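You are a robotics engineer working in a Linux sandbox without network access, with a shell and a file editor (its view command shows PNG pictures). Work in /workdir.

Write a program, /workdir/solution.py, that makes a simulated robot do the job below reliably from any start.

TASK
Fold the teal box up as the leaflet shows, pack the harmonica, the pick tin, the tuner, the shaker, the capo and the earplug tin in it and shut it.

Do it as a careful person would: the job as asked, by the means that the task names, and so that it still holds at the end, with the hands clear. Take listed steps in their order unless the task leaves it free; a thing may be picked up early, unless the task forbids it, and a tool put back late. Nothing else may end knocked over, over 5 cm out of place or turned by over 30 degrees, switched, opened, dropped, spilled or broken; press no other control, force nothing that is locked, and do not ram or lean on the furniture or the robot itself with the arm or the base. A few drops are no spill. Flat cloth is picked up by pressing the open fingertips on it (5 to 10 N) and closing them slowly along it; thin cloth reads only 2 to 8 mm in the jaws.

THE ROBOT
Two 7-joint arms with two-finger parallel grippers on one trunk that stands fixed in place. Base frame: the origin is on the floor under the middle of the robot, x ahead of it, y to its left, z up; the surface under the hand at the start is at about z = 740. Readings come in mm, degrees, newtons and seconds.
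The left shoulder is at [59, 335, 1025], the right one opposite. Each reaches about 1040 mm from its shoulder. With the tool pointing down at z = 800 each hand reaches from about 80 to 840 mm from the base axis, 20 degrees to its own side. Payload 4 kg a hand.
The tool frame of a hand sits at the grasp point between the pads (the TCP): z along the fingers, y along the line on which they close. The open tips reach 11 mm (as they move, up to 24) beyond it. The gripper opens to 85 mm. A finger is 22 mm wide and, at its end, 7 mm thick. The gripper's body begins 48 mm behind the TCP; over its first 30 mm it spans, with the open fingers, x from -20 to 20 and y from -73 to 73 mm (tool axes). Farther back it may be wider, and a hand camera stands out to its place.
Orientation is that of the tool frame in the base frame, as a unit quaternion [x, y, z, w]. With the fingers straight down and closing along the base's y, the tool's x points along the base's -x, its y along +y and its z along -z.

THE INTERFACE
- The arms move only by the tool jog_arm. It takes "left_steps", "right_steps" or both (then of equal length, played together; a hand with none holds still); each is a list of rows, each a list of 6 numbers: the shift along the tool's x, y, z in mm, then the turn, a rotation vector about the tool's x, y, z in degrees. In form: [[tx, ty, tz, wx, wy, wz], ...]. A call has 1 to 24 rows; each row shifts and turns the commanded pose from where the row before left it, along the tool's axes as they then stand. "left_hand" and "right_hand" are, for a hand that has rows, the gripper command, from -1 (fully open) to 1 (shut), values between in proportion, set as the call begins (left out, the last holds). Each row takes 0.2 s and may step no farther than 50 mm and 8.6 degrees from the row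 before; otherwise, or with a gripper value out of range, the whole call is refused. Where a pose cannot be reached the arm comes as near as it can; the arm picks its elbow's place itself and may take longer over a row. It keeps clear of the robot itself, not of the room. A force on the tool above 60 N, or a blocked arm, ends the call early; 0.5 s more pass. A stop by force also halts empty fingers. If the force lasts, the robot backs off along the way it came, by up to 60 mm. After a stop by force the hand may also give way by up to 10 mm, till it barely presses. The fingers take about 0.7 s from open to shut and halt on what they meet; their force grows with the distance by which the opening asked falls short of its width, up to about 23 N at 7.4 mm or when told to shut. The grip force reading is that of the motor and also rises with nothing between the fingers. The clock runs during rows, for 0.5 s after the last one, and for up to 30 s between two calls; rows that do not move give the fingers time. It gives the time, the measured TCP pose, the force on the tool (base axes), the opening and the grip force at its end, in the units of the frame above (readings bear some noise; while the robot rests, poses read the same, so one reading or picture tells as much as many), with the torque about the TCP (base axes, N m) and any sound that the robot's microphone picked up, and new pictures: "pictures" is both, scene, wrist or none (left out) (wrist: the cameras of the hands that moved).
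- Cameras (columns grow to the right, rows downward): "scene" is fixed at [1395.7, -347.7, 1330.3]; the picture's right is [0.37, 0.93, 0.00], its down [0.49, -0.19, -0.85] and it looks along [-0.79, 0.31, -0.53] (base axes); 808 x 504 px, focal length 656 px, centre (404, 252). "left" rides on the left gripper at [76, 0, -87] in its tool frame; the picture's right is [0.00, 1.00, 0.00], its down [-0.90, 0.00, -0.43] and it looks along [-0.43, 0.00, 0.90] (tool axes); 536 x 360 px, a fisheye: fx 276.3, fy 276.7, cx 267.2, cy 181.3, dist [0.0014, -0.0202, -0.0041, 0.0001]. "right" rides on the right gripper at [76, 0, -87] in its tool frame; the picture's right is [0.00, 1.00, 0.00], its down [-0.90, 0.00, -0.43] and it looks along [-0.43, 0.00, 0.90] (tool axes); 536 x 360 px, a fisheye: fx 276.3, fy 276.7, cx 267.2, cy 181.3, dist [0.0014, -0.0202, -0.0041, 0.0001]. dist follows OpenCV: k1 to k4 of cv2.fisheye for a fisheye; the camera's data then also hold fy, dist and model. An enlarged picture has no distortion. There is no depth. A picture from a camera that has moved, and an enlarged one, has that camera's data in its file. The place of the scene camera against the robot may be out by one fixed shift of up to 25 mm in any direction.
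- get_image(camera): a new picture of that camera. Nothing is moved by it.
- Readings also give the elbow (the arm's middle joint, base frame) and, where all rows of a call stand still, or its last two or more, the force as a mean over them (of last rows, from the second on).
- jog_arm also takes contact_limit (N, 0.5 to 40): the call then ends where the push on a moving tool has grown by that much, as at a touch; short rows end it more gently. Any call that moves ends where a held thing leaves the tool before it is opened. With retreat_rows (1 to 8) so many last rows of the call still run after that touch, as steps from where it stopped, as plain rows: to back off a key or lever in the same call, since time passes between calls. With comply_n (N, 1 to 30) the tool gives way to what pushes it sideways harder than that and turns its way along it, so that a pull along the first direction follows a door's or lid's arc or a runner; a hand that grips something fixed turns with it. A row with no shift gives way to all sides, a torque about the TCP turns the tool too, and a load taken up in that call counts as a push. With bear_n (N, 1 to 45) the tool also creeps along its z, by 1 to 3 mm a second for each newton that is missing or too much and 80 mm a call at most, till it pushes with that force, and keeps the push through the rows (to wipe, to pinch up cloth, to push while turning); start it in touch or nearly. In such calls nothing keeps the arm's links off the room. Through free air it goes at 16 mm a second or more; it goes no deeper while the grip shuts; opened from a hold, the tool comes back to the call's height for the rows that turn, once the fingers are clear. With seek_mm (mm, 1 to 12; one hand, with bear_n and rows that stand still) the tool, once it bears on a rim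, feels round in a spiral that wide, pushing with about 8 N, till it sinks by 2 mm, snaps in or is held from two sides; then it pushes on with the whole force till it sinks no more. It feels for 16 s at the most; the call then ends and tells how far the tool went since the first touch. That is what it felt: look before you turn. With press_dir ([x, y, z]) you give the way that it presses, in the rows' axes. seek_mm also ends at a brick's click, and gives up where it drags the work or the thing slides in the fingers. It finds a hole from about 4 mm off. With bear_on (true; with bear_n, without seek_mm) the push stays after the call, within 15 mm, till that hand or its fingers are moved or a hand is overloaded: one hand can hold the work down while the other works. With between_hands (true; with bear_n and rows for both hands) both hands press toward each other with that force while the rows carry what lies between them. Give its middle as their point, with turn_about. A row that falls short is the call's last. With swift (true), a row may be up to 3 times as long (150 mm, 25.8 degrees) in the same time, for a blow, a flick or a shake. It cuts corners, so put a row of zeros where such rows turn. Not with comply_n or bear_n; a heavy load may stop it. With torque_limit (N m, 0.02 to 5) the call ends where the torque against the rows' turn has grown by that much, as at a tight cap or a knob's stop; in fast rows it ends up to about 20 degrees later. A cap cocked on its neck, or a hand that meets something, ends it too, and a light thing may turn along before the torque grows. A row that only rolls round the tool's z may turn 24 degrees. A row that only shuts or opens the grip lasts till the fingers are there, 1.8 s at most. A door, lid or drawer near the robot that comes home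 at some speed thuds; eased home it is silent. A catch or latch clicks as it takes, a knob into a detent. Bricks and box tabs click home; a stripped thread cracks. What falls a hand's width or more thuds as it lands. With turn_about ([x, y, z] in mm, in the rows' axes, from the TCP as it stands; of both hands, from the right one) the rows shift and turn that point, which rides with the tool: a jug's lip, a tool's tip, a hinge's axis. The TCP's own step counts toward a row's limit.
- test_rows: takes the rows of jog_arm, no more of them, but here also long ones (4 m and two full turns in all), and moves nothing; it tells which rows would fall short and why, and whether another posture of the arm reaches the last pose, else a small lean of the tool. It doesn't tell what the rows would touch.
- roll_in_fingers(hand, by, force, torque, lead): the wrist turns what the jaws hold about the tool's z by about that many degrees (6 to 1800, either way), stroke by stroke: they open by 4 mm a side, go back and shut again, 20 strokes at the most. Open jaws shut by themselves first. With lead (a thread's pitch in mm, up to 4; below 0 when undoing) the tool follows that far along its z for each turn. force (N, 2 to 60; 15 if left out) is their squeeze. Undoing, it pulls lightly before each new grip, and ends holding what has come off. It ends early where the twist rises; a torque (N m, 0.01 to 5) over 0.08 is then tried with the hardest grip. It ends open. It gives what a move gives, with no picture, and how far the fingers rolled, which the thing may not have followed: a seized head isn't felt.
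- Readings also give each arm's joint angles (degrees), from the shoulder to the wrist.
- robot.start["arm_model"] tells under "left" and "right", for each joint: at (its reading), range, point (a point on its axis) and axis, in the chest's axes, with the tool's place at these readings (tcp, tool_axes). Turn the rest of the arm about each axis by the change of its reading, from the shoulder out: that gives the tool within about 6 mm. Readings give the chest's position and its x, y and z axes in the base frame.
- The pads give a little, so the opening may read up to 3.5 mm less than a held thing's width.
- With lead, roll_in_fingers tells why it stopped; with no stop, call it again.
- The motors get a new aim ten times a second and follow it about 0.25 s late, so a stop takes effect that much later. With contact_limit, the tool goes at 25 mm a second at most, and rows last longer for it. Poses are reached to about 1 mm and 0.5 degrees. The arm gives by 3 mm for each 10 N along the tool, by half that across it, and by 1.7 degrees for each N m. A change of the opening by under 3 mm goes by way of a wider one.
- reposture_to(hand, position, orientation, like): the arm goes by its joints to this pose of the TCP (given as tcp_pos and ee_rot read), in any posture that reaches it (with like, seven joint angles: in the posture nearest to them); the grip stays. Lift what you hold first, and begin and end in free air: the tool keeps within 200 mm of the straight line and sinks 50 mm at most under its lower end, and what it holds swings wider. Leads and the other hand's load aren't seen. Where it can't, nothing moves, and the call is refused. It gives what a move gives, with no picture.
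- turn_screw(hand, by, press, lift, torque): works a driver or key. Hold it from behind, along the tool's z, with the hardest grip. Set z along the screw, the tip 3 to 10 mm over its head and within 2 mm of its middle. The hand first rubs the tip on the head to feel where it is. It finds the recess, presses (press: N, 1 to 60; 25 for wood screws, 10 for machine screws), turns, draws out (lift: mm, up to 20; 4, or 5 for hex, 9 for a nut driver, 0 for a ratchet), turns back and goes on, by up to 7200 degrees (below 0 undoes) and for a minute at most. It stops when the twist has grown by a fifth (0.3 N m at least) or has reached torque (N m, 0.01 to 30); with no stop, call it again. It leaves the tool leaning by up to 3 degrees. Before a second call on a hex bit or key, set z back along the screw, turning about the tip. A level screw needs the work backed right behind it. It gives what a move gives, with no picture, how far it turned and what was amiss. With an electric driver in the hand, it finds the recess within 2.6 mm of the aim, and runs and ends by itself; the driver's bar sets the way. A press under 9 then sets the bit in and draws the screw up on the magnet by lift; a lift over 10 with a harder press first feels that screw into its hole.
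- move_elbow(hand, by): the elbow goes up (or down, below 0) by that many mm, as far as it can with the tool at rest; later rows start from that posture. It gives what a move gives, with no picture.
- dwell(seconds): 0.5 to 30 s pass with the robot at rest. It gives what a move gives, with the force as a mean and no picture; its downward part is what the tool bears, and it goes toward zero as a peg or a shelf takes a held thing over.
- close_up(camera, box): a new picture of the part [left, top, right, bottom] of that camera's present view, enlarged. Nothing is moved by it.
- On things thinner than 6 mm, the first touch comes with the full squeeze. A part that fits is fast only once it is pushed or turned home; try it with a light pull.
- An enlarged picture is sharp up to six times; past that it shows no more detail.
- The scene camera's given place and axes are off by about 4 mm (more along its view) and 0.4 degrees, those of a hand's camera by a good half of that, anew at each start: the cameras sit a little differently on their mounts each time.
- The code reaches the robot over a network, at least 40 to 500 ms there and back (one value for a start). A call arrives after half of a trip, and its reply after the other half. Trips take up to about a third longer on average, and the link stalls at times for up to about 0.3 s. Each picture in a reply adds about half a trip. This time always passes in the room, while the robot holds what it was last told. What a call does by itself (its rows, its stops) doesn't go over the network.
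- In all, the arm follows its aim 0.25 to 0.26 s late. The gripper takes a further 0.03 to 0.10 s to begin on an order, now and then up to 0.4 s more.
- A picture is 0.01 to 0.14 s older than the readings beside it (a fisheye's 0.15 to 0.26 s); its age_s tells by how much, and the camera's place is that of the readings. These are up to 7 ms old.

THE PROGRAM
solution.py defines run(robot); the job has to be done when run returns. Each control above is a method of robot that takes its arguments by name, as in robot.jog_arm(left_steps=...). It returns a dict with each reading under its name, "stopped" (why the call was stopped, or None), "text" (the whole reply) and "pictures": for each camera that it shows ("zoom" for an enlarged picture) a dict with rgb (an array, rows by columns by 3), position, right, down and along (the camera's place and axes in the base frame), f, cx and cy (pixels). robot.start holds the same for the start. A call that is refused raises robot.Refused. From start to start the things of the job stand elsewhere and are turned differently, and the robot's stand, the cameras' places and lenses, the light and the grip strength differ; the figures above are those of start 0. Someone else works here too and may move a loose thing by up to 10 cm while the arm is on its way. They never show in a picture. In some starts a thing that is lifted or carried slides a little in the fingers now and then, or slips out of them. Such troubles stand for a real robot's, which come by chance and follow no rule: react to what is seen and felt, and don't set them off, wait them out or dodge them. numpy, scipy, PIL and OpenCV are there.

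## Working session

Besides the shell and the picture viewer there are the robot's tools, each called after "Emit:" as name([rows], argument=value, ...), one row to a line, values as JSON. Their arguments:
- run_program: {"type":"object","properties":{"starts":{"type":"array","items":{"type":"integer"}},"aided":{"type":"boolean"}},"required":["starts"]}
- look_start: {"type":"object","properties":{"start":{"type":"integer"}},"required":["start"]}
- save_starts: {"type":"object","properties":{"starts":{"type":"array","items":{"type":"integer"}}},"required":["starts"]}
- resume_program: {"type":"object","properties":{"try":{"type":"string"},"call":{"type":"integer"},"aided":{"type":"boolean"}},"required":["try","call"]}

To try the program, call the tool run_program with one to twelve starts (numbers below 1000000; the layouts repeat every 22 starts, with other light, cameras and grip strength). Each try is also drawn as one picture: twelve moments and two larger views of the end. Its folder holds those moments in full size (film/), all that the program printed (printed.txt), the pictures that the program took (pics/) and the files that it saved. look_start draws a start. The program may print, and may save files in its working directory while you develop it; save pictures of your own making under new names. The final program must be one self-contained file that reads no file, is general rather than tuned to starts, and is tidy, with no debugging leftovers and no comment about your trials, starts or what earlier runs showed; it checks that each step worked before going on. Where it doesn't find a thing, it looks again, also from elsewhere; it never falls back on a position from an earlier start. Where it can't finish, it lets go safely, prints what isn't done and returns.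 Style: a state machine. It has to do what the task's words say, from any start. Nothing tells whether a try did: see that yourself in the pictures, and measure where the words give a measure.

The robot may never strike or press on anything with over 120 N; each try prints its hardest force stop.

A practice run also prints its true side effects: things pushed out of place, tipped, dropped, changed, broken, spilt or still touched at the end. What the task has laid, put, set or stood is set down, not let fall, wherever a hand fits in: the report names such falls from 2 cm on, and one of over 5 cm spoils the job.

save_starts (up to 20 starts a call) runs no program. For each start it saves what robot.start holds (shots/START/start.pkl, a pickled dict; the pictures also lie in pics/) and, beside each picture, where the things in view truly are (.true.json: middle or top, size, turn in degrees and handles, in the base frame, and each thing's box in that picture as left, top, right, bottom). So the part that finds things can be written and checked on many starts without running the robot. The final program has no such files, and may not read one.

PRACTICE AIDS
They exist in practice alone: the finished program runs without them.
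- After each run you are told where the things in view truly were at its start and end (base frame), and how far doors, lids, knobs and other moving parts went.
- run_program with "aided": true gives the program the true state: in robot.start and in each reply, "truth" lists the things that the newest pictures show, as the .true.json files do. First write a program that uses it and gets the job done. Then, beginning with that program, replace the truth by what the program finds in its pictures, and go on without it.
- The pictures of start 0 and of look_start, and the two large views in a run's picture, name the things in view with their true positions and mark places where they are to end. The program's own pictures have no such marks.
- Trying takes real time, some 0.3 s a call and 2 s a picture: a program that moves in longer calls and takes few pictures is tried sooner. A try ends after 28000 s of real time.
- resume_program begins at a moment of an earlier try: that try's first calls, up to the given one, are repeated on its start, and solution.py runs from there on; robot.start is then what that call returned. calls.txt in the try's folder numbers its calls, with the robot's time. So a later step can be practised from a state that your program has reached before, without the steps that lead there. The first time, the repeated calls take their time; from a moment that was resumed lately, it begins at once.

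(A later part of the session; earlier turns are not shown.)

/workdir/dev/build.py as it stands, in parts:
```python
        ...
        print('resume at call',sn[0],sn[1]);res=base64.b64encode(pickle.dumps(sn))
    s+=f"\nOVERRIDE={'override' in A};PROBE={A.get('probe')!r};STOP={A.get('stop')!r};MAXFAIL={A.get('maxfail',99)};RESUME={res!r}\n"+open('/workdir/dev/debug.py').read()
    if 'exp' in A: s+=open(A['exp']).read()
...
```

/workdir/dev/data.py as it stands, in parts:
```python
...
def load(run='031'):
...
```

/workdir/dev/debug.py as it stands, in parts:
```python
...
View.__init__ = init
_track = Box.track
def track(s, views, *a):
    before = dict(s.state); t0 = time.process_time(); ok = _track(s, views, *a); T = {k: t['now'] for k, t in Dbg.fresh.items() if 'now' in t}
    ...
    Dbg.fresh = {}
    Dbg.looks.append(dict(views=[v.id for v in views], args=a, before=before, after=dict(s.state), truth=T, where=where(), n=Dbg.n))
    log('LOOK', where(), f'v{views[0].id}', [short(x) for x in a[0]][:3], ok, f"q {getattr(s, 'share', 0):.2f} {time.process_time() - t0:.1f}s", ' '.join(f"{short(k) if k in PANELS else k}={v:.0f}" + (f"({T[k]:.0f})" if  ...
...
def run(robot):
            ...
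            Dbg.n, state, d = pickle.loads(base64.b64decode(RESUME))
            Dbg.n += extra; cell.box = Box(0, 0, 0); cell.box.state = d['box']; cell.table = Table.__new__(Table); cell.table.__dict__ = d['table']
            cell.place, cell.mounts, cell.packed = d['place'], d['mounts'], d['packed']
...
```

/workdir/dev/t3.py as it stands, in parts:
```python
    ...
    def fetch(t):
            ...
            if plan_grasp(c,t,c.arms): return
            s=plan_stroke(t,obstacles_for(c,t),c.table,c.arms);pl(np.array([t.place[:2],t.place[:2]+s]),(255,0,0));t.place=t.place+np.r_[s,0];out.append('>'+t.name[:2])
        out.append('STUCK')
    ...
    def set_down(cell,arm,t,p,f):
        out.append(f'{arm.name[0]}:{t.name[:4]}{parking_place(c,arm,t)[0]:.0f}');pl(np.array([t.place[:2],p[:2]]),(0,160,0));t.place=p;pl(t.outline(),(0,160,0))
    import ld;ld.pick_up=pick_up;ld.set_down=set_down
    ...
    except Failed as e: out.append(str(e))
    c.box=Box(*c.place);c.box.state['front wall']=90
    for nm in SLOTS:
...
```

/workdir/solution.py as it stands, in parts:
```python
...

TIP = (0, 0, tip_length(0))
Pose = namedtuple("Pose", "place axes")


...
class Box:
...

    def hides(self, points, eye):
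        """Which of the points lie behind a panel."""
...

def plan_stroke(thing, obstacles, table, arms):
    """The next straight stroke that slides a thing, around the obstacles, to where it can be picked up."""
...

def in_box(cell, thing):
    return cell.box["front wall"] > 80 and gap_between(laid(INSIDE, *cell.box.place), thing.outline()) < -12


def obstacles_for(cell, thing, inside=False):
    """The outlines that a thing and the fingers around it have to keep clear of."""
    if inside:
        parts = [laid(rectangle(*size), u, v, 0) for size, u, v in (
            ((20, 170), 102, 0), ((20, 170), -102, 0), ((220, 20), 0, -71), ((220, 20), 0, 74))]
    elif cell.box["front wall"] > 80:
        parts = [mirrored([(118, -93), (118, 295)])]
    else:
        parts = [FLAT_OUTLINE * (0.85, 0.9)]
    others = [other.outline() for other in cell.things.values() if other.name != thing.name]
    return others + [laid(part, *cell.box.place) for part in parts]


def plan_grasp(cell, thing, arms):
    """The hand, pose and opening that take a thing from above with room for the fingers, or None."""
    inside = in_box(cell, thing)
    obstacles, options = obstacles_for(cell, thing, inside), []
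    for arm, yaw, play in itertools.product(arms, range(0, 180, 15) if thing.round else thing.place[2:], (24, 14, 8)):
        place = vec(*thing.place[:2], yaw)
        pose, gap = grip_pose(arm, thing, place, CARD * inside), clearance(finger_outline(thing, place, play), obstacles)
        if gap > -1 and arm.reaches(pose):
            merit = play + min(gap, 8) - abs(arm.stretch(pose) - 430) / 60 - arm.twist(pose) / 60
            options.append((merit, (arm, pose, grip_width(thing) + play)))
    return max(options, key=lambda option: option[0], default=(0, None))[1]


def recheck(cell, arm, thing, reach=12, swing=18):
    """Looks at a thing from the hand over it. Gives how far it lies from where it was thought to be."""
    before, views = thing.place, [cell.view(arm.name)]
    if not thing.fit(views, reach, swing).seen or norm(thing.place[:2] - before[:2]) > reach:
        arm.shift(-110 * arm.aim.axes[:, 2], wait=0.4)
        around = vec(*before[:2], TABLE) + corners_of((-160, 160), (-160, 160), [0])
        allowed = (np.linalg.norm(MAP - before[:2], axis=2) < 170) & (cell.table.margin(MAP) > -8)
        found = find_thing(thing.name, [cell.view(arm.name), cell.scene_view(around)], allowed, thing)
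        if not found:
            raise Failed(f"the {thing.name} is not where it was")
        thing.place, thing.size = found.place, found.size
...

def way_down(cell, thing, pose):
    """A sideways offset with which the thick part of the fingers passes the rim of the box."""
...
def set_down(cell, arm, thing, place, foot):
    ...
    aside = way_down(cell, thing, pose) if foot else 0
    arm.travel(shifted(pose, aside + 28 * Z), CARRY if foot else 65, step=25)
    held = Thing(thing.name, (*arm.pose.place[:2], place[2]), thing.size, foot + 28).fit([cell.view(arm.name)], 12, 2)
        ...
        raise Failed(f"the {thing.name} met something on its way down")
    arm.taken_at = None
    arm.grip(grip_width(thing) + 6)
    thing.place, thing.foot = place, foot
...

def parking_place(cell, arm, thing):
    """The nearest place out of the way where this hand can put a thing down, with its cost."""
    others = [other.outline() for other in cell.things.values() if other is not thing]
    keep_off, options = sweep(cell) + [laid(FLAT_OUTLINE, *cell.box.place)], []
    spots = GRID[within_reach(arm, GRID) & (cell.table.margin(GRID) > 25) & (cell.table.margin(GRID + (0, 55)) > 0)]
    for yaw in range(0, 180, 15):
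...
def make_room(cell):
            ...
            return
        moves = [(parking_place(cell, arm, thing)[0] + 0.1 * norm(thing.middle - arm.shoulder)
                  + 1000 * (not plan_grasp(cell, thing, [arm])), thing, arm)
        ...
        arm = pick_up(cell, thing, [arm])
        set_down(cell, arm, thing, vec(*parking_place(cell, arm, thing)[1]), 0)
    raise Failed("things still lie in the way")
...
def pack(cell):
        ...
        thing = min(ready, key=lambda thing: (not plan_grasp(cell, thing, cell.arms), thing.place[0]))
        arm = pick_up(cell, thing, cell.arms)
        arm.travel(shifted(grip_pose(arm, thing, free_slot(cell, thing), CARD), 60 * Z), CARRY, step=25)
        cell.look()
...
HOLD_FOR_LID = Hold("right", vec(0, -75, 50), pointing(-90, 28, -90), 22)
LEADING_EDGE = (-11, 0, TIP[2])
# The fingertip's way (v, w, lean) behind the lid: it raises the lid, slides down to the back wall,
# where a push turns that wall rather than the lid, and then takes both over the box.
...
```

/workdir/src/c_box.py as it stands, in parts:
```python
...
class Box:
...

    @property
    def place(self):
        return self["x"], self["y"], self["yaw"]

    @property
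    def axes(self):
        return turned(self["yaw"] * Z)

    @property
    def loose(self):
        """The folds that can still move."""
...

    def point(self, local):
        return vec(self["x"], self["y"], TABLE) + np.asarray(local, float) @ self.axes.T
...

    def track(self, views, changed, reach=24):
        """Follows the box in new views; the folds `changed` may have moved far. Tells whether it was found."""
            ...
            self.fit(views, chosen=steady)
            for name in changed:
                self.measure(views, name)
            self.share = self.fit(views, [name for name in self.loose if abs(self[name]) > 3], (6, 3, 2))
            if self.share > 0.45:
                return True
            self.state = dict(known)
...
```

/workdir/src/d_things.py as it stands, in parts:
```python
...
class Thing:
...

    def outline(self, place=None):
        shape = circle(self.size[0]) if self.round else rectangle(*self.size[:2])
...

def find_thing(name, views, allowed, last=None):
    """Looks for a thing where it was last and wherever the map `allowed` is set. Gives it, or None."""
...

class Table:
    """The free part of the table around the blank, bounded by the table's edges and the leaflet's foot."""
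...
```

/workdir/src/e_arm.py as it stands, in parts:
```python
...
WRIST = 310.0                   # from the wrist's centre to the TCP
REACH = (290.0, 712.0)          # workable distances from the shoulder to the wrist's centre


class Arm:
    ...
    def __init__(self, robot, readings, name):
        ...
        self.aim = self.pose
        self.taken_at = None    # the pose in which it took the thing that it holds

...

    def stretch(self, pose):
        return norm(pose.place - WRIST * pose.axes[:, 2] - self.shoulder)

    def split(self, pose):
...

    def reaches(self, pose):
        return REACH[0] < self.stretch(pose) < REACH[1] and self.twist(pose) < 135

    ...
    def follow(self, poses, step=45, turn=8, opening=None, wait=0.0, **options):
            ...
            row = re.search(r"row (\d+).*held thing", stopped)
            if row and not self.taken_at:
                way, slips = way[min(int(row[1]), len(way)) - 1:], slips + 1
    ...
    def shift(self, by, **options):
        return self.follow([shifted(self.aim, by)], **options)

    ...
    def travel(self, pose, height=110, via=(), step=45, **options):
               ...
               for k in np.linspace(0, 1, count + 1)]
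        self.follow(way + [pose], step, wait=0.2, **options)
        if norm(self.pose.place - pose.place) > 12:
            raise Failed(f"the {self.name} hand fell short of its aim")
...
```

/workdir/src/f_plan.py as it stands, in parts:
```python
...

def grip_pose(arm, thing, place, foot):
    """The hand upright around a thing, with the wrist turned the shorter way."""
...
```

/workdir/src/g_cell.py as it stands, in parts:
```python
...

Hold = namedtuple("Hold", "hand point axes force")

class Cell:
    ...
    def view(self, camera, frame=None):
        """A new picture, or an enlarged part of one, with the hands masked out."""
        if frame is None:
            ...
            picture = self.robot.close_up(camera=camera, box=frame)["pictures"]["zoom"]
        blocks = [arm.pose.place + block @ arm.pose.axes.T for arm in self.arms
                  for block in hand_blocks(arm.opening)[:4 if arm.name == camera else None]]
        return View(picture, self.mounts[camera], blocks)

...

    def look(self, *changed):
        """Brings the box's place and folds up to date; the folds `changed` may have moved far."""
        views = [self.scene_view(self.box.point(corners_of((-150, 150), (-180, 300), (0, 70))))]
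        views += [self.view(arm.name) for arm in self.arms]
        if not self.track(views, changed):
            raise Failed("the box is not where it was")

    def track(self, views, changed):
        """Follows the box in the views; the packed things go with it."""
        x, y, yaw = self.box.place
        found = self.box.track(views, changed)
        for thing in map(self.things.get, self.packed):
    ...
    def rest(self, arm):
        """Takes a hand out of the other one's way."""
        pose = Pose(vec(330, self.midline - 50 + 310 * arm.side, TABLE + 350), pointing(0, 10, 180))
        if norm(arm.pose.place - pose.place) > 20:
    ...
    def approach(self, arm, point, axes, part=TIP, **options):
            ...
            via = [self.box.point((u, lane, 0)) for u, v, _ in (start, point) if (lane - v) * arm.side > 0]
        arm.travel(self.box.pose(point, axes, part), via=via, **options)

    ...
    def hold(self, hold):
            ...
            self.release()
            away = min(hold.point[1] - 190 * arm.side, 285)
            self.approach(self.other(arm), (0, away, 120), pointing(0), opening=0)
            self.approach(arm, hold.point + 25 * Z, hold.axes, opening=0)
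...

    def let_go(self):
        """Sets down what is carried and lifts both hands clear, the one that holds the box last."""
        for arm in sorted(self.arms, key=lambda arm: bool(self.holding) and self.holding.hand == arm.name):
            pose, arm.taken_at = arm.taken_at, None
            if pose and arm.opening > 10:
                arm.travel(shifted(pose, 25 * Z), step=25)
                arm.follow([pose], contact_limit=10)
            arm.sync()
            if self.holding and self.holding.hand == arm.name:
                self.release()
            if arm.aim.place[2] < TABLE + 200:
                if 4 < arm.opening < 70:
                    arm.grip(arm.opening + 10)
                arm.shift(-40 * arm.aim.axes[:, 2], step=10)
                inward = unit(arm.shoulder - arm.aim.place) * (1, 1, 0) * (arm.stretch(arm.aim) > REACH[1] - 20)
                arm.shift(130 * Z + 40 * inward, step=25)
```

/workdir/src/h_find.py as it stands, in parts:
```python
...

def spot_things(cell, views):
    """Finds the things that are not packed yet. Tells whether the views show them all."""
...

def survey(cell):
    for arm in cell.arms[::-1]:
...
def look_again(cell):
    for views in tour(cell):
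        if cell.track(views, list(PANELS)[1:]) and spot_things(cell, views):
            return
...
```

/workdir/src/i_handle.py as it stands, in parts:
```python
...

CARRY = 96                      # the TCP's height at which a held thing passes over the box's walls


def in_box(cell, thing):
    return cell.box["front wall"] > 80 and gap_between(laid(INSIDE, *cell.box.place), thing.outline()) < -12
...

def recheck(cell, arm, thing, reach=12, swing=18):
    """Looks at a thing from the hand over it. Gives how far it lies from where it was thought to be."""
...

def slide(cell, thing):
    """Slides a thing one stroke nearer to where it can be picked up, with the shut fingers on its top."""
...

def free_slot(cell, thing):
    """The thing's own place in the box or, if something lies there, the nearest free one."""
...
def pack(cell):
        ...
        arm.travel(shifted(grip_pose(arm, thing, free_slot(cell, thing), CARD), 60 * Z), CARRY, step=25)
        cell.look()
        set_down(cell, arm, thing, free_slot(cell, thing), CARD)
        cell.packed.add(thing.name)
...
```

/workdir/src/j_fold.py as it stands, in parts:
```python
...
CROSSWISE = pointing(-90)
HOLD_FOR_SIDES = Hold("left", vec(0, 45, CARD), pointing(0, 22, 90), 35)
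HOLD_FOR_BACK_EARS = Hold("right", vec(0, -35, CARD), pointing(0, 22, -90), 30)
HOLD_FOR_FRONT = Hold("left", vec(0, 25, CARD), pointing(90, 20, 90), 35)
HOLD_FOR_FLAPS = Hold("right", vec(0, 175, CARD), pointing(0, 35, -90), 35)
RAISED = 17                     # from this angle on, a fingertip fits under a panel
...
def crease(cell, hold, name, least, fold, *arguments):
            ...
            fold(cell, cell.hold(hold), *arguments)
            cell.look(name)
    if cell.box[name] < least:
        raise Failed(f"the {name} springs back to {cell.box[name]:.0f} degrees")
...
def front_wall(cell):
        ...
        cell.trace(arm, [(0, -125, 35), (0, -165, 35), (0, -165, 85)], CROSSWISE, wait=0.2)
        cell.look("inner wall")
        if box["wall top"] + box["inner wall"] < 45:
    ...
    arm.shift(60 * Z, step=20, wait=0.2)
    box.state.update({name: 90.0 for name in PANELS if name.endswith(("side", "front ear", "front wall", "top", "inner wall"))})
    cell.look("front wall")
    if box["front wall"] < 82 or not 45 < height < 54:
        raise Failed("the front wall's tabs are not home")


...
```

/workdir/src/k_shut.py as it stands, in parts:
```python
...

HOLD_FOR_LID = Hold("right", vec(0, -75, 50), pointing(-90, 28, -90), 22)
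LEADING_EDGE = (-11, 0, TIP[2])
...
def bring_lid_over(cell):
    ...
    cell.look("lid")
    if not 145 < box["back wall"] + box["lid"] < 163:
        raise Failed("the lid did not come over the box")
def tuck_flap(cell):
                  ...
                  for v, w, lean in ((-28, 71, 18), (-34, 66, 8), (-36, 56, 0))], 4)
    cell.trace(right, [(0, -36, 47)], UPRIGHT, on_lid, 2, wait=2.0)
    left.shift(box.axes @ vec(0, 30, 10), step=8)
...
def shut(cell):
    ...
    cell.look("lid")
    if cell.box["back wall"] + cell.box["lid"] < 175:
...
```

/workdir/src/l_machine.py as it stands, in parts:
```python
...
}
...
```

```bash
cd /workdir; cp -r src /tmp/src_bak1; cat > /tmp/ed1.py <<'EOF'
import sys;sys.path.insert(0,'/workdir/dev')
from ed import *
# ---- box
sub('c','''    def point(self, local):''','''    @property
    def height(self):
        return max((origin + FACES[name] @ axes.T)[:, 2].max() for name, (axes, origin) in self.frames().items()) - TABLE

    @property
    def lid_slope(self):
        """0 with the lid flat on the table, 180 with the box shut."""
        return self["back wall"] + self["lid"]

    def point(self, local):''')
sub('c','''            for name in changed:
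                self.measure(views, name)
            self.share = self.fit(views, [name for name in self.loose if abs(self[name]) > 3], (6, 3, 2))
            if self.share > 0.45:
''','''            for name in changed:
                if name != "inner wall":        # it is measured with the wall top
                    self.measure(views, name)
            if self.fit(views, [name for name in self.loose if abs(self[name]) > 3], (6, 3, 2)) > 0.4:
''')
# ---- things
sub('d','''    def outline(self, place=None):''','''    @property
    def rolled(self):
        """Its size after a quarter turn about its long axis."""
        return self.size[0], self.size[2], self.size[1]

    def outline(self, place=None):''')
between('d','def find_thing(','class Table','''def find_thing(name, views, allowed, box, last=None):
    """Looks for a thing where it was last and wherever the map `allowed` is set. Gives it, or None."""
    kind = KINDS[name]
    colour, _ = from_above(views, lambda view: view.coloured(kind.paint), kind.size[2] / 2)
    if name == "harmonica":
        edges, _ = from_above(views, edginess, kind.size[2] / 2)
        heat = ndimage.gaussian_filter(edges * (0.3 + colour) * allowed, 24 / CELL)
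    else:
        heat = ndimage.gaussian_filter(colour * allowed, 12 / CELL)
    peaks = np.argwhere((heat == ndimage.maximum_filter(heat, 11)) & (heat > max(0.01, 0.4 * heat.max())))
    peaks = sorted(map(tuple, peaks), key=lambda peak: -heat[peak])[:3]
    spots, fits = [MAP[peak] for peak in peaks] + ([last.place[:2]] if last else []), []
    for spot, size in itertools.product(spots, (last.size, last.rolled) if last else [kind.size]):
        thing = Thing(name, (*spot, 0), size)
        unblocked = [view for view in views if not box.hides(thing.middle[None], view.position)[0]]
        thing.fit(unblocked or views, 4 * (size[0] // 12))
        if thing.seen and on_map(allowed, 0.7 * thing.outline() + 0.3 * thing.place[:2]).all():
            fits.append(thing)
    return max(fits, key=lambda thing: thing.score + 0.03 * (thing.size == kind.size), default=None)


''')
# ---- arm
sub('e','''        self.taken_at = None    # the pose in which it took the thing that it holds''','''        self.load = None        # the thing that it holds, and the pose in which it took it''')
sub('e','if row and not self.taken_at:','if row and not self.load:')
sub('e','''REACH = (290.0, 712.0)          # workable distances from the shoulder to the wrist's centre
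''','''REACH = (290.0, 712.0)          # workable distances from the shoulder to the wrist's centre
FULL_STRETCH = 728.0
''')
sub('e','''    def stretch(self, pose):
        return norm(pose.place - WRIST * pose.axes[:, 2] - self.shoulder)
''','''    def blocks(self):
        """Convex blocks that enclose the arm, from the fingers to the shoulder."""
        place, axes = self.pose
        joints = place - WRIST * axes[:, 2], vec(*self.readings[self.name + "_elbow"]), self.shoulder
        cube = corners_of(*[(-45, 45)] * 3)
        links = [np.vstack([start + cube, end + cube]) for start, end in zip(joints, joints[1:])]
        return [place + block @ axes.T for block in hand_blocks(self.opening)] + links

    def stretch(self, pose):
        return norm(pose.place - WRIST * pose.axes[:, 2] - self.shoulder)

    def drawn_in(self, pose):
        """The pose, moved level toward the shoulder as far as the arm's length asks."""
        x, y, z = pose.place - WRIST * pose.axes[:, 2] - self.shoulder
        excess = np.hypot(x, y) - np.sqrt(max(FULL_STRETCH ** 2 - z ** 2, 0))
        return shifted(pose, -max(excess, 0) * unit((x, y, 0)))
''')
sub('e','''    def reaches(self, pose):
        return REACH[0] < self.stretch(pose) < REACH[1] and self.twist(pose) < 135''','''    def reaches(self, pose, limit=REACH[1]):
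        return REACH[0] < self.stretch(pose) < limit and self.twist(pose) < 135''')
sub('e','''        return self.follow([shifted(self.aim, by)], **options)''','''        return self.follow([self.drawn_in(shifted(self.aim, by))], **options)''')
sub('e','''        self.follow(way + [pose], step, wait=0.2, **options)
        if norm(self.pose.place - pose.place) > 12:''','''        self.follow([self.drawn_in(stop) for stop in (*way, pose)], step, wait=0.2, **options)
        if norm(self.pose.place - self.aim.place) > 12:''')
# ---- plan
sub('f','''def grip_pose(arm, thing, place, foot):''','''def grip_pose(arm, thing, place, foot):''')
# ---- cell
sub('g','"hand point axes force")','"hand point axes force away")     # `away`: the v at which the other hand waits')
sub('g','''with the hands masked out''','''with the arms masked out''')
sub('g','''        blocks = [arm.pose.place + block @ arm.pose.axes.T for arm in self.arms
                  for block in hand_blocks(arm.opening)[:4 if arm.name == camera else None]]
''','''        blocks = [block for arm in self.arms for block in arm.blocks()[:4 if arm.name == camera else None]]
''')
sub('g','def look(self, *changed):','def look(self, *changed, reach=24):')
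sub('g','(-180, 300), (0, 70))','(-180, 300), (0, self.box.height + 30))')
sub('g','if not self.track(views, changed):','if not self.track(views, changed, reach):')
sub('g','def track(self, views, changed):','def track(self, views, changed, reach):')
sub('g','self.box.track(views, changed)','self.box.track(views, changed, reach)')
sub('c','def track(self, views, changed, reach=24):','def track(self, views, changed, reach):')
sub('g','vec(330, self.midline - 50 + 310 * arm.side, TABLE + 350)','vec(470, self.midline - 50 + 315 * arm.side, TABLE + 370)')
sub('g','''        arm.travel(self.box.pose(point, axes, part), via=via, **options)''','''        arm.travel(self.box.pose(point, axes, part), max(110, self.box.height + 55), via, **options)''')
sub('g','''            away = min(hold.point[1] - 190 * arm.side, 285)
            self.approach(self.other(arm), (0, away, 120), pointing(0), opening=0)''','''            self.approach(self.other(arm), (0, hold.away, 120), pointing(0), opening=0)''')
between('g','    def let_go(self):',None,'''    def let_go(self):
        """Puts back what is carried and lifts both hands clear, the one that holds the box last."""
        for arm in sorted(self.arms, key=lambda arm: bool(self.holding) and self.holding.hand == arm.name):
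            arm.sync()
            if arm.load:
                (thing, pose), arm.load = arm.load, None
                if arm.opening > 10:
                    arm.travel(shifted(pose, 25 * Z), CARRY, step=25)
                    arm.follow([pose], contact_limit=10)
                thing.place = vec(*arm.pose.place[:2], thing.place[2])
            if self.holding and self.holding.hand == arm.name:
                self.release()
            if arm.aim.place[2] < TABLE + 200:
                if 4 < arm.opening < 70:
                    arm.grip(arm.opening + 10)
                arm.shift(-40 * arm.aim.axes[:, 2], step=10)
                arm.shift(130 * Z, step=25)
''')
sub('g','''Hold = namedtuple''','''CARRY = 94                      # the TCP's height at which a held thing passes over the box's walls
Hold = namedtuple''')
sub('i','''CARRY = 96                      # the TCP's height at which a held thing passes over the box's walls


''','')
# ---- find
between('h','def spot_things(','def survey','''def search_area(cell, taken):
    """The map of where a thing can lie: on the table, within reach, and not where the things `taken` lie."""
    nearest = np.min([np.linalg.norm(MAP - arm.shoulder[:2], axis=2) for arm in cell.arms], 0)
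    area = (cell.table.margin(MAP) > -8) & (nearest < FULL_STRETCH + WRIST + 30)
    for thing in taken:
        if thing.name not in cell.packed:
            area &= gap_between(rectangle(1, 1), thing.outline(), MAP) > 2
    return area


def spot_things(cell, views):
    """Finds the things that are not packed yet. Tells whether the views show them all."""
    found = []
    for name in sorted(KINDS.keys() - cell.packed, key=lambda name: (name == "harmonica", name == "shaker", name)):
        thing = find_thing(name, views, search_area(cell, found), cell.box, cell.things.get(name))
        if thing:
            found.append(thing)
            cell.things[name] = thing
    return len(found) + len(cell.packed) == len(KINDS)


def recheck(cell, arm, thing, reach=12, swing=18):
    """Looks at a thing from the hand over it. Gives how far it lies from where it was thought to be."""
    before = thing.place
    if thing.fit([cell.view(arm.name)], reach, swing).seen and norm(thing.place[:2] - before[:2]) <= reach:
        return norm(thing.place[:2] - before[:2]) + 0.5 * abs(wrap(thing.place[2] - before[2], 180))
    others = [other for other in cell.things.values() if other is not thing]
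    area, views = search_area(cell, others) & (np.linalg.norm(MAP - before[:2], axis=2) < 170), []
    for rise in (-110 * arm.aim.axes[:, 2], 70 * Z - 60 * unit(arm.aim.axes[:, 0] * (1, 1, 0))):
        arm.shift(rise, opening=85, wait=0.4)
        views.append(cell.view(arm.name))
    found = find_thing(thing.name, views, area, cell.box, thing)
    if not found:
        raise Failed(f"the {thing.name} is not where it was")
    thing.place, thing.size = found.place, found.size
    return np.inf


''')
sub('h','cell.track(views, list(PANELS)[1:])','cell.track(views, cell.box.loose, 24)')
between('i','def recheck(','def slide','')
# ---- fold
sub('j','pointing(0, 22, 90), 35)','pointing(0, 22, 90), 35, -145)')
sub('j','pointing(0, 22, -90), 30)','pointing(0, 22, -90), 30, 155)')
sub('j','pointing(90, 20, 90), 35)','pointing(90, 20, 90), 35, -165)')
sub('j','pointing(0, 35, -90), 35)','pointing(0, 35, -90), 35, 285)')
sub('k','pointing(-90, 28, -90), 22)','pointing(-90, 28, -90), 22, 240)')
sub('j','''        cell.look()
        start = vec''','''        cell.look(reach=48)
        start = vec''')
sub('j','            cell.look(name)\n','            cell.look(*(beyond(name) if name.endswith("side") else [name]))\n')
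sub('j','cell.look("inner wall")','cell.look("front wall", "wall top")')
sub('j','''    box.state.update({name: 90.0 for name in PANELS if name.endswith(("side", "front ear", "front wall", "top", "inner wall"))})
    cell.look("front wall")
    if box["front wall"] < 82 or not 45 < height < 54:
        raise Failed("the front wall's tabs are not home")
''','''    box.state.update(dict.fromkeys(TRAY, 90.0))
    cell.look("front wall")
    if box["front wall"] < 82 or not 45 < height < 54:
        raise Failed("the front wall's tabs are not home")
    box.state.update(dict.fromkeys(TRAY, 90.0))
    box.locked = True
''')
sub('k','''    if not 145 < box["back wall"] + box["lid"] < 163:''','''    if not 143 < box.lid_slope < 165:''')
sub('k','''    if cell.box["back wall"] + cell.box["lid"] < 175:''','''    if cell.box.lid_slope < 175:''')
sub('k','[(0, -36, 47)]','[(0, -36, 48.5)]')
sub('l','State(lambda cell: look_again(cell) or make_room(cell),','State(clear_again,')
sub('i','''def free_slot(''','''def clear_again(cell):
    look_again(cell)
    make_room(cell)


def free_slot(''')
EOF
python /tmp/ed1.py; dev/lg.sh 036_start44 575 599; dev/lg.sh 036_start56 320 345
```

```text
[575 873s] shut/bring_lid_over L tip [0.2 34.2 72.5] F [0.9 0.6 0.9] g 0 
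[576 874s] bring_lid_over/shift R tip [-9.3 -81.4 51.6] F [-0.3 -0.4 0.4] g 0 
[577 875s] bring_lid_over/trace R tip [-3.1 -119.6 98. ] F [-0.8 -0.4 -0.6] g 0 
[578 876s] shut/bring_lid_over L tip [0.4 31.7 70.5] F [-0.5 0.9 2.9] g 0 
[579 880s] bring_lid_over/trace R tip [-2.3 -107.9 137.7] F [-0.4 0.4 -0.3] g 45 
[582 880s] LOOK shut/bring_lid_over/look/track v173 ['l'] True q 0.00 0.1s fw=91 wt=87 iw=92 bw=90 l=63 f=55 ns=88 nfe=87(90) nbe=90 nW=92 fs=91(89) ffe=90 fbe=90 fW=97 x=537 y=-79 modular lfo knob=135 modular sequencer knob=135
[583 882s] tuck_flap/settle R tip [-3.7 -48.8 106.1] F [0.1 0. -0.3] g 45 
[584 883s] tuck_flap/settle R tip [-0.1 -49.6 120.2] F [-0.1 -0.3 -0.3] g 45 
[585 884s] shut/tuck_flap R tip [0.4 -48.4 95.7] F [0.3 0.6 0. ] g 45 
[586 887s] shut/tuck_flap L tip [-0.7 86.6 33. ] F [0.1 0. -0.7] g 0 
[587 891s] shut/tuck_flap R tip [0.4 -24.7 82.3] F [0.4 -4.1 3.5] g 46 
[588 892s] shut/tuck_flap R tip [0.6 -28.6 70.5] F [-0.2 -2.8 1.8] g 45 !! stopped in row 6 (right hand): the held thing left the tool
[589 894s] shut/tuck_flap R tip [0.2 -30.1 59.7] F [0.2 -2.8 1.6] g 45 
[590 896s] shut/tuck_flap R tip [-0.2 -57.3 52.7] F [0.1 0.2 1.4] g 45 
[591 900s] tuck_flap/trace R tip [-0. -57.5 43.8] F [0.4 -0.2 1.9] g 45 
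[592 901s] tuck_flap/shift L tip [-1.3 117.2 43.4] F [-0.8 -0.7 -1. ] g 0 
[593 903s] tuck_flap/shift R tip [-0.3 -57.4 57.3] F [0.1 -0.1 0.3] g 45 
[594 907s] approach/travel L tip [0.2 170. 148.9] F [-0.1 0.3 -0.2] g 0 
[595 909s] approach/travel R tip [1.2 -169. 148.3] F [1.1 -0.8 -0.4] g 44 
[596 914s]   . shut  
[599 914s] LOOK shut/look/track v176 ['l'] True q 0.00 0.1s fw=89 wt=87 iw=92 bw=90(88) l=90(95) f=90(85) ns=91 nfe=89 nbe=86(90) nW=90 fs=91 ffe=84(90) fbe=75(90) fW=96 x=535 y=-82 modular lfo knob=135 modular sequencer knob=135
[599 914s] END done
[320 537s] rest/travel L tip [-191.3 307.5 327.4] F [-0.3 -0.3 0.3] g 0 
[321 542s] pick_up/travel R tip [-219.2 70.5 66.5] F [-0.7 -0.2 0.1] g 51 
[322 542s]  fit pack/pick_up/recheck v86 harmonica [294. 100. -90.] 0.65 err [-1.  0.] 0 z [740.0, 760.0] tilt 0
[323 544s] pack/pick_up R tip [-220.2 70.3 29.9] F [0.4 0. -0.1] g 51 
[324 544s]  fit pack/pick_up/recheck v87 harmonica [295.   99.5  88.9] 0.63 err [0.  -0.5] -1 z [740.0, 760.0] tilt 0
[325 546s] pack/pick_up R tip [-218. 70.4 6.2] F [-0.3 0.4 0.5] g 51 
[326 547s] pick_up/grip R tip [-217.9 70.4 6.5] F [-0.4 0.3 0.7] g 27 
[327 548s] pick_up/shift R tip [-218.1 70.1 18.7] F [-1. 0. -0.7] g 27 
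[328 550s] pack/travel R tip [-149.3 39.4 73.5] F [1.5 -2.3 1.3] g 0 !! stopped in row 8 (right hand): the held thing left the tool
[328 550s] FAILED pack the right hand stopped in row 8 (right hand): the held thing left the tool
[329 552s] let_go/shift R tip [-152. 41.1 113.8] F [-0.6 0.7 -1.3] g 0 
[330 554s] let_go/shift R tip [-152.5 40.6 244.2] F [-0.1 -0.4 -0.2] g 0 
[330 554s] STATE look again [500.  15.   0.]
[331 558s] tour/travel R tip [-68.8 -126.7 366.9] F [0. -0.1 -0.4] g 85 
[332 561s] tour/travel L tip [-86.4 212.3 367.1] F [-0.4 -0.1 -0.1] g 85 
[335 561s] LOOK look_again/track v88 ['fw', 'wt', 'iw'] True q 0.00 0.1s fw=91 wt=88 iw=93 f=53 ns=91 nfe=95(90) nbe=91(89) nW=93 fs=92 ffe=95(90) fbe=91 fW=100(97) x=508 y=18 yaw=-3
[336 566s] tour/travel L tip [174.1 184.2 369.6] F [0.6 -0.2 -0.4] g 85 
[337 568s] tour/travel R tip [189.7 -115. 368.3] F [0.1 0. -0.2] g 85 
[339 568s] LOOK look_again/track v88 ['fw', 'wt', 'iw'] True q 0.00 0.1s fw=90 wt=88 iw=93 f=53 ns=91(89) nfe=90 nbe=91 nW=93 fs=91(89) ffe=86 fbe=90 fW=99(97) x=508 y=18 yaw=-3
[340 574s] tour/travel L tip [45.1 184. 274.7] F [-0.4 0.6 0.2] g 85 
[341 576s] tour/travel R tip [58.3 -75. 275.3] F [0. 0. 1.6] g 85 
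[343 576s] LOOK look_again/track v88 ['fw', 'wt', 'iw'] True q 0.00 0.1s fw=91(89) wt=88 iw=93 f=52 ns=90 nfe=84 nbe=90 nW=93 fs=91(89) ffe=86 fbe=90 fW=96 x=508 y=18 yaw=-3
[343 576s] STATE pack [500.  15.   0.]
[344 582s] rest/travel L tip [-189.6 308. 327.4] F [0.3 0.3 1.2] g 85 
[345 587s] pick_up/travel R tip [-222.1 174.3 66.6] F [0.4 0.7 0.1] g 58 
```

```bash
cd /workdir; cat > /tmp/ed2.py <<'EOF'
import sys;sys.path.insert(0,'/workdir/dev')
from ed import *
sub('k','[(0, -36, 48.5)]','[(0, -36, 49.5)]')
between('i','def in_box(','def way_down','''def in_box(cell, thing):
    return cell.box.locked and gap_between(laid(INSIDE, *cell.box.place), thing.outline()) < -12


def beneath(cell, thing):
    """The packed things on which a fallen thing lies."""
    return [other for other in map(cell.things.get, cell.packed - {thing.name})
            if gap_between(other.outline(), thing.outline()) < -5]


def obstacles_for(cell, thing, inside, ignored=()):
    """The outlines that a thing and the fingers around it have to keep clear of."""
    if inside:
        parts = [laid(rectangle(*size), u, v, 0) for size, u, v in (
            ((20, 170), 102, 0), ((20, 170), -102, 0), ((220, 20), 0, -71), ((220, 20), 0, 74))]
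        parts = [laid(part, *cell.box.place) for part in parts]
    else:
        parts = cell.box.raised_outlines(16 if cell.box.locked else 6)
    return parts + [other.outline() for other in cell.things.values() if other is not thing and other not in ignored]


def plan_grasp(cell, thing, arms):
    """The hand, pose and opening that take a thing from above with room for the fingers, or None."""
    inside, under = in_box(cell, thing), beneath(cell, thing)
    obstacles, options = obstacles_for(cell, thing, inside, under), []
    for arm, yaw, play in itertools.product(arms, range(0, 180, 15) if thing.round else thing.place[2:], (24, 14, 8)):
        place = vec(*thing.place[:2], yaw)
        pose = grip_pose(arm, thing, place, 20 if under else CARD * inside)
        gap = clearance(finger_outline(thing, place, play), obstacles)
        if gap > -1 and arm.reaches(pose):
            merit = play + min(gap, 8) - abs(arm.stretch(pose) - 430) / 60 - arm.twist(pose) / 60
            options.append((merit, Grasp(arm, pose, grip_width(thing) + play)))
    return max(options, key=lambda option: option[0], default=(0, None))[1]


def slide_pose(arm, thing, lean):
    """The hand leaning out from its shoulder: around a round thing, or with its fingertips on any other."""
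    outward = bearing(thing.middle - arm.shoulder)
    axes = pointing(outward, lean, outward + 180)
    if thing.round:
        return pose_at(vec(*thing.place[:2], TABLE + 8), axes, (-6, 0, tip_length(thing.size[0])))
    return pose_at(thing.middle + thing.size[2] / 2 * Z, axes, LEADING_EDGE)


def slide(cell, thing):
    """Slides a thing one stroke nearer to where it can be picked up."""
    inside = in_box(cell, thing)
    obstacles = obstacles_for(cell, thing, inside)
    stroke = np.r_[plan_nudge(thing, obstacles) if inside else plan_stroke(thing, obstacles, cell.table, cell.arms), 0]
    arms = sorted(cell.arms, key=lambda arm: norm(thing.middle + stroke / 2 - arm.shoulder))
    ways = [(arm, lean) for limit in (REACH[1], FULL_STRETCH) for lean in range(10, 66, 5) for arm in arms
            if all(arm.reaches(shifted(slide_pose(arm, thing, lean), shift), limit) for shift in (0, stroke))]
    if not ways:
        raise Failed(f"the {thing.name} is out of reach")
    arm, lean = ways[0]
    cell.rest(cell.other(arm))
    arm.travel(shifted(slide_pose(arm, thing, lean), 50 * Z), travel_height(cell, arm, thing), opening=70)
    if recheck(cell, arm, thing, 16, 45) > 30:
        return
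    arm.follow([shifted(slide_pose(arm, thing, lean), 22 * Z)], wait=0.4)
    if recheck(cell, arm, thing) > 8:
        return
    pose = slide_pose(arm, thing, lean)
    if thing.round and not inside:
        if take_hold(Grasp(arm, pose, thing.size[0] + 16), thing):
            arm.shift(stroke + Z, step=10)
            arm.grip(thing.size[0] + 14)
            thing.place = thing.place + stroke
    else:
        arm.follow([shifted(pose, (18 if thing.round else 7) * Z - 2 * unit(stroke))], step=4, opening=0)
        arm.press(6, arm.plumb(), wait=1.0)
        arm.press(6, arm.plumb(), [shifted(arm.aim, stroke)], step=7)
        thing.place = thing.place + stroke
    arm.sync()
    arm.shift(40 * Z, step=15)


def travel_height(cell, arm, thing):
    return 60 if norm((arm.pose.place - thing.middle)[:2]) < 50 else max(130, cell.box.height + 55)


def take_hold(grasp, thing):
    """Comes down around a thing and shuts the fingers. Tells whether they hold it."""
    arm, pose, opening = grasp
    arm.sync()
    if not arm.follow([shifted(pose, thing.size[2] * Z), pose], opening=opening, contact_limit=8):
        arm.grip(0)
        for thing.size in (thing.size, thing.rolled, thing.size):
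            if -4.5 < arm.opening - grip_width(thing) < 2.5:
                return True
        arm.grip(opening)
    return False


def pick_up(cell, thing, arms):
    """Takes a thing up, by one of `arms` if possible, first sliding it to a better spot if need be. Gives the hand."""
    misses = 0
    for _ in range(14):
        grasp = plan_grasp(cell, thing, arms) or plan_grasp(cell, thing, cell.arms)
        if not grasp:
            slide(cell, thing)
            continue
        arm = grasp.arm
        cell.rest(cell.other(arm))
        arm.travel(shifted(grasp.pose, 60 * Z), travel_height(cell, arm, thing), opening=grasp.opening)
        if recheck(cell, arm, thing, 16, 45) > 30 or not (grasp := plan_grasp(cell, thing, [arm])):
            continue
        arm.travel(shifted(grasp.pose, (thing.size[2] + 4) * Z), 0, step=20, opening=grasp.opening)
        if recheck(cell, arm, thing) > 6 or not (grasp := plan_grasp(cell, thing, [arm])):
            continue
        if take_hold(grasp, thing):
            arm.load = thing, grasp.pose
            arm.shift(12 * Z, step=6)
            return arm
        arm.shift(60 * Z, step=20)
        misses += 1
        if misses == 3:
            break
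    raise Failed(f"the {thing.name} could not be picked up")


''')
sub('i','''def in_box(''','''Grasp = namedtuple("Grasp", "arm pose opening")


def in_box(''')
sub('i','    arm.taken_at = None\n','    arm.load = None\n')
sub('i','CARRY if foot else 65','CARRY if cell.box.height > 20 else 65')
sub('i','''def parking_place(cell, arm, thing):
    """The nearest place out of the way where this hand can put a thing down, with its cost."""''','''def parking_place(cell, arms, thing):
    """The nearest place out of the way that all of `arms` reach, with its cost."""''')
sub('i','''    spots = GRID[within_reach(arm, GRID) & (cell''','''    reached = np.all([within_reach(arm, GRID) for arm in arms], 0)
    spots = GRID[reached & (cell''')
sub('i','(parking_place(cell, arm, thing)[0] +','(parking_place(cell, [arm], thing)[0] +')
sub('i','vec(*parking_place(cell, arm, thing)[1])','vec(*parking_place(cell, [arm], thing)[1])')
sub('i','''        arm = pick_up(cell, thing, cell.arms)
        arm.travel(shifted(grip''','''        slot = free_slot(cell, thing)
        able = [arm for arm in cell.arms if arm.reaches(grip_pose(arm, thing, slot, CARD))]
        arm = pick_up(cell, thing, able)
        if arm not in able:
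            set_down(cell, arm, thing, vec(*parking_place(cell, cell.arms, thing)[1]), 0)
            arm = pick_up(cell, thing, able)
        arm.travel(shifted(grip''')
sub('k','LEADING_EDGE = (-11, 0, TIP[2])\n','')
sub('a','TIP = (0, 0, tip_length(0))\n','TIP = (0, 0, tip_length(0))\nLEADING_EDGE = (-11, 0, TIP[2])     # the edge of the shut fingertips that faces away from the camera\n')
sub('c','''    def hides(self, points, eye):''','''    def raised_outlines(self, margin):
        """The outlines, seen from above and grown by a margin, of the panels that stand up."""
        faces = [origin + FACES[name] @ axes.T for name, (axes, origin) in self.frames().items()]
        spans = [self.local(face)[:, :2] for face in faces if face[:, 2].max() > TABLE + 10]
        return [laid(rectangle(*(np.ptp(span, axis=0) + 2 * margin)) + (span.min(0) + span.max(0)) / 2, *self.place)
                for span in spans]

    def hides(self, points, eye):''')
sub('f','''def plan_stroke(''','''def plan_nudge(thing, obstacles):
    """The shortest stroke that makes room for the fingers around a thing."""
    strokes = np.vstack([circle(2 * length) for length in range(5, 41, 3)])
    gaps = [clearance(outline, obstacles, strokes) for outline in (thing.outline(), finger_outline(thing, thing.place, 14))]
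    return strokes[np.argmax(np.min(gaps, 0).clip(max=2) - 0.03 * np.linalg.norm(strokes, axis=1))]


def plan_stroke(''')
sub('/workdir/dev/debug.py',"where=where(), n=Dbg.n))","where=where(), n=Dbg.n, override=OVERRIDE, locked=s.locked))")
sub('/workdir/dev/debug.py',"_track = Box.track\n","_bfit = Box.fit\ndef bfit(s, *a, **k):\n    s.share = _bfit(s, *a, **k); return s.share\nBox.fit = bfit\n_track = Box.track\n")
sub('/workdir/dev/debug.py',"cell.box.state = d['box'];","cell.box.state = {k: d['box'][k] for k in cell.box.state}; cell.box.locked = cell.box['wall top'] > 80;")
EOF
python /tmp/ed2.py; grep -n "raised_outlines\|taken_at" src/*.py; python dev/build.py; python -m pyflakes solution.py 2>&1 | head
```

```text
src/c_box.py:132:    def raised_outlines(self, margin):
src/i_handle.py:23:        parts = cell.box.raised_outlines(16 if cell.box.locked else 6)
1840 lines
python3.13: No module named pyflakes
```

```bash
cd /workdir; cat > /tmp/ed3.py <<'EOF'
import sys;sys.path.insert(0,'/workdir/dev')
from ed import *
between('c','    def raised_outlines(','    def hides','''    def outlines(self, margin=0, above=0):
        """From above and grown by a margin, the outlines of the panels that reach above a height."""
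        faces = [self.local(origin + FACES[name] @ axes.T) for name, (axes, origin) in self.frames().items()]
        spans = [(face[:, :2].min(0) - margin, face[:, :2].max(0) + margin) for face in faces if face[:, 2].max() > above]
        return [laid(rectangle(*(high - low + 1)) + (low + high) / 2, *self.place) for low, high in spans]

''')
sub('i','parts = cell.box.raised_outlines(16 if cell.box.locked else 6)','parts = cell.box.outlines(margin=20, above=12)')
sub('i','''    stroke = np.r_[plan_nudge(thing, obstacles) if inside else plan_stroke(thing, obstacles, cell.table, cell.arms), 0]
''','''    if clearance(thing.outline(), cell.box.outlines()) < -15:
        stroke = vec(*plan_nudge(thing, obstacles), 0)
    else:
        stroke = vec(*plan_stroke(thing, obstacles + cell.box.outlines(), cell.table, cell.arms), 0)
''')
sub('/workdir/dev/t3.py',"obstacles_for(c,t),c.table","obstacles_for(c,t,False)+c.box.outlines(),c.table")
sub('/workdir/dev/t3.py',"parking_place(c,arm,t)","parking_place(c,[arm],t)")
sub('/workdir/dev/t3.py',"c.box.state['front wall']=90","c.box.locked=True;c.box.state.update({k:90 for k in PANELS if k not in('floor','lid','back wall')})")
EOF
python /tmp/ed3.py; cd dev; python t3.py | cut -c1-110; cat > t8.py <<'EOF'
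from ld import *
# t8.py RUN name lastx lasty views.. : find_thing on given views
import time
r=runs(sys.argv[1])[0];name=sys.argv[2];vs=[r.view(int(i)) for i in sys.argv[5:]];n=r.views[int(sys.argv[-1])]['n']
d=[s for s in r.snaps if s[0]<=n][-1][2];box=Box(0,0,0);box.state={k:d['box'][k] for k in box.state}
_f=Thing.fit
def f(s,*a): _f(s,*a);print('  ',s.size,s.place,round(s.score,2));return s
Thing.fit=f;t0=time.time()
t=find_thing(name,vs,np.ones(MAP.shape[:2],bool),box,Thing(name,(float(sys.argv[3]),float(sys.argv[4]),0)))
print(t and (t.size,t.place,t.score),r.views[int(sys.argv[-1])]['truth'][name],time.time()-t0)
EOF
python t8.py 036_start56 harmonica 360 65 88 89 90; python t6.py 036_start56 .7 3 88 89 90
```

```text
0 [530. -75.   0.] r:tune43 r:harm97 r:pick150 >ea >ea >ca >ca >sh >sh >sh 6.6
1 [535. -75.   0.] r:harm253 >ea >ea >ea >ca >ca >sh 4.7
2 [530. -75.   0.] l:pick70 r:harm232 >ea >ea >ca >ca >sh >sh >sh 5.9
3 [530. -75.   0.] r:harm36 l:tune59 l:pick85 >ea >ea >ca >ca >sh >sh 6.7
4 [530. -75.   0.] r:harm80 l:tune121 >ea >ea >ca >ca >ca >ca >sh 5.7
5 [530. -75.   0.] r:capo111 >ea >ea >ea >sh 4.3
6 [545. -80.   0.] l:harm36 >ea >ea >ca >sh >sh 4.6
7 [530. -75.   0.] l:pick33 r:harm58 >ea >ea >ca >ca >sh >sh 5.6
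8 [535. -75.  -5.] l:pick12 r:tune26 r:harm101 >ea >ea >ca >ca >sh >sh 6.1
9 [530. -75.   0.] r:tune21 l:harm100 r:pick159 >ea >ea >ca >ca >sh >sh 5.6
10 [530. -75.   0.] r:pick58 l:harm84 r:tune107 >ea >ea >ca >ca >ca >sh 5.5
11 [500.  15.   0.] l:pick52 l:harm51 l:tune169 >ea >ea >ca >sh >sh >sh 5.9
12 [500.  15.   0.] r:pick71 l:tune93 l:harm118 >ea >ea >ca >ca >sh >sh >sh 5.7
13 [500.  15.   0.] r:pick20 l:harm61 >ea >ea >sh >sh 4.2
14 [500.  15.   0.] r:tune47 r:harm83 l:pick119 >ea >ca >ca >ca >sh 5.2
15 [530. -75.   0.] l:pick35 r:harm98 >ea >ca >sh >sh 4.3
16 [ 530. -145.    0.] l:tune72 l:pick199 l:harm355 >ea >ea >ca >ca >sh 5.2
17 [530. -75.   0.] l:tune65 r:harm73 >ea >ea >ca >ca >sh >sh >sh 5.1
18 [530. -75.   0.] l:pick10 r:harm59 >ea >ea >ca >sh 4.4
19 [535. -75.   0.] l:tune12 r:harm16 >ea >ea >ca >ca >ca >sh 4.8
20 [530. -75.   0.] r:harm29 r:pick121 >ea >ea >ea >ca >ca >sh >sh 5.1
21 [530. -75.   0.] r:pick95 r:harm303 >ea >ea >ca >sh >sh 4.6
   (100, 27, 20) [1135.5    87.    -41.62] 0.62
   (100, 20, 27) [1131.     91.    -34.88] 0.59
   (100, 27, 20) [ 157.5  -447.5    64.12] 0.34
   (100, 20, 27) [  86.  -480.5   13.5] 0.36
   (100, 27, 20) [299.5  140.   -84.38] 0.6
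   (100, 20, 27) [298.5  138.   -84.38] 0.6
   (100, 27, 20) [357.   69.5  -9. ] 0.47
   (100, 20, 27) [360.    88.5  -12.38] 0.47
((100, 27, 20), array([299.5 , 140.  , -84.38]), 0.6044647993432668) {'name': 'harmonica', 'centre': [314.0, 102.0, 753.0], 'size': [100.0, 27.0, 20.0], 'yaw': -100.0, 'tilt': 90, 'foot_top_z': [740.0, 767.0]} 1.4110777378082275
```

View /workdir/pics/m.png

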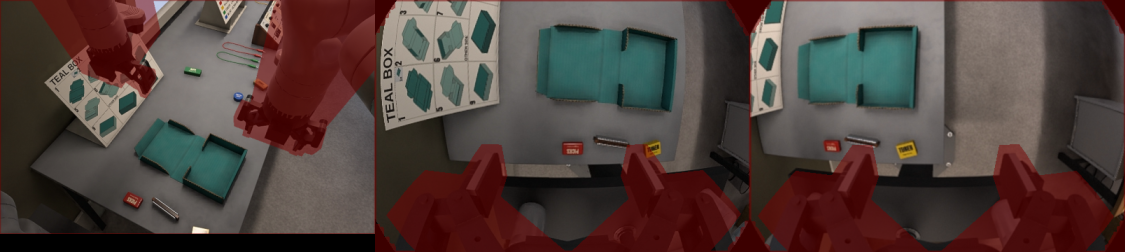

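```bash
cd /workdir/dev; cat > /tmp/x.py <<'EOF'
from ld import *
r=runs('036_start56')[0];ims=[]
for i in [88,89,90,93,94]+list(range(95,len(r.views))):
    v=r.view(i);t=Thing('harmonica',(314,102,-100),(100,20,27));p=v.project(t.middle);s=v.scale_at(t.middle)*90
    if not(0<p[0]<v.rgb.shape[1] and 0<p[1]<v.rgb.shape[0]): continue
    im=cv2.resize(cv2.getRectSubPix(v.picture['rgb'],(int(2*s),int(2*s)),tuple(p)),(280,280),interpolation=cv2.INTER_CUBIC);ims.append(im)
    print(i,r.views[i]['cam'],t.fit([v],3,3).score,t.place,Thing('harmonica',(314,102,-100)).fit([v],8,3).score)
mont(ims[:12],4)
EOF
PYTHONPATH=. python /tmp/x.py
```

```text
Traceback (most recent call last):
  File "/tmp/x.py", line 1, in <module>
    from ld import *
  File "/workdir/dev/ld.py", line 2, in <module>
    from data import *
  File "/workdir/dev/data.py", line 1, in <module>
    import pickle,glob,cv2,numpy as np
ModuleNotFoundError: No module named 'cv2'
```

View /workdir/pics/m.png

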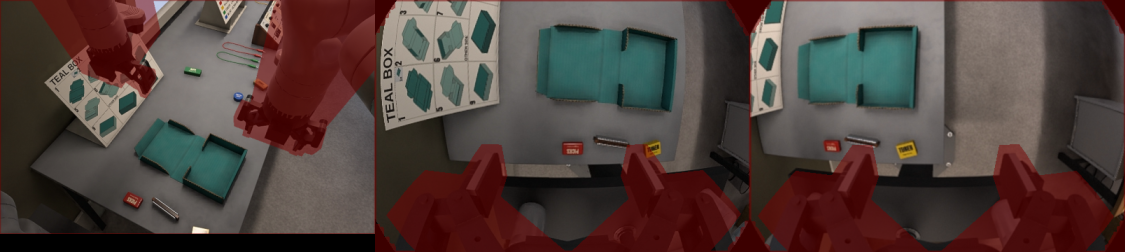

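```bash
cd /workdir/dev; cp /tmp/x.py x1.py; python x1.py
```

```text
88 scene 0.5051879636663076 [311.38 101.25  81.12] 0.5319278264630881
89 left 0.437952964208943 [314.    96.38  80.38] 0.3778016467706925
90 right 0.41862646284088517 [315.5  101.25  81.12] 0.4183551225428769
93 left 0.5171085749825777 [315.88 102.75  76.25] 0.5311448598327254
94 right 0.5443343505918424 [315.12 103.12  80.38] 0.5414430690360906
95 right 0.3738647116314509 [310.25 105.    80.  ] 0.3536131192019382
96 right 0.2949831116967854 [315.12 105.    80.  ] 0.30986178007526516
97 scene 0.5445060138950917 [311.75 102.75  81.12] 0.46048115893783204
98 left 0.4737643589534977 [308.   102.38  80.38] 0.40070174324675123
101 right 0.6482642549415585 [317.    99.75  80.75] 0.7124342071124092
102 right 0.4350616405994622 [313.62  97.5   80.38] 0.37313787050186165
103 right 0.4405099820845565 [311.75  99.38  73.62] 0.38834198255910485
104 scene 0.5274021008846825 [311.75 102.    79.62] 0.46600134822860223
```

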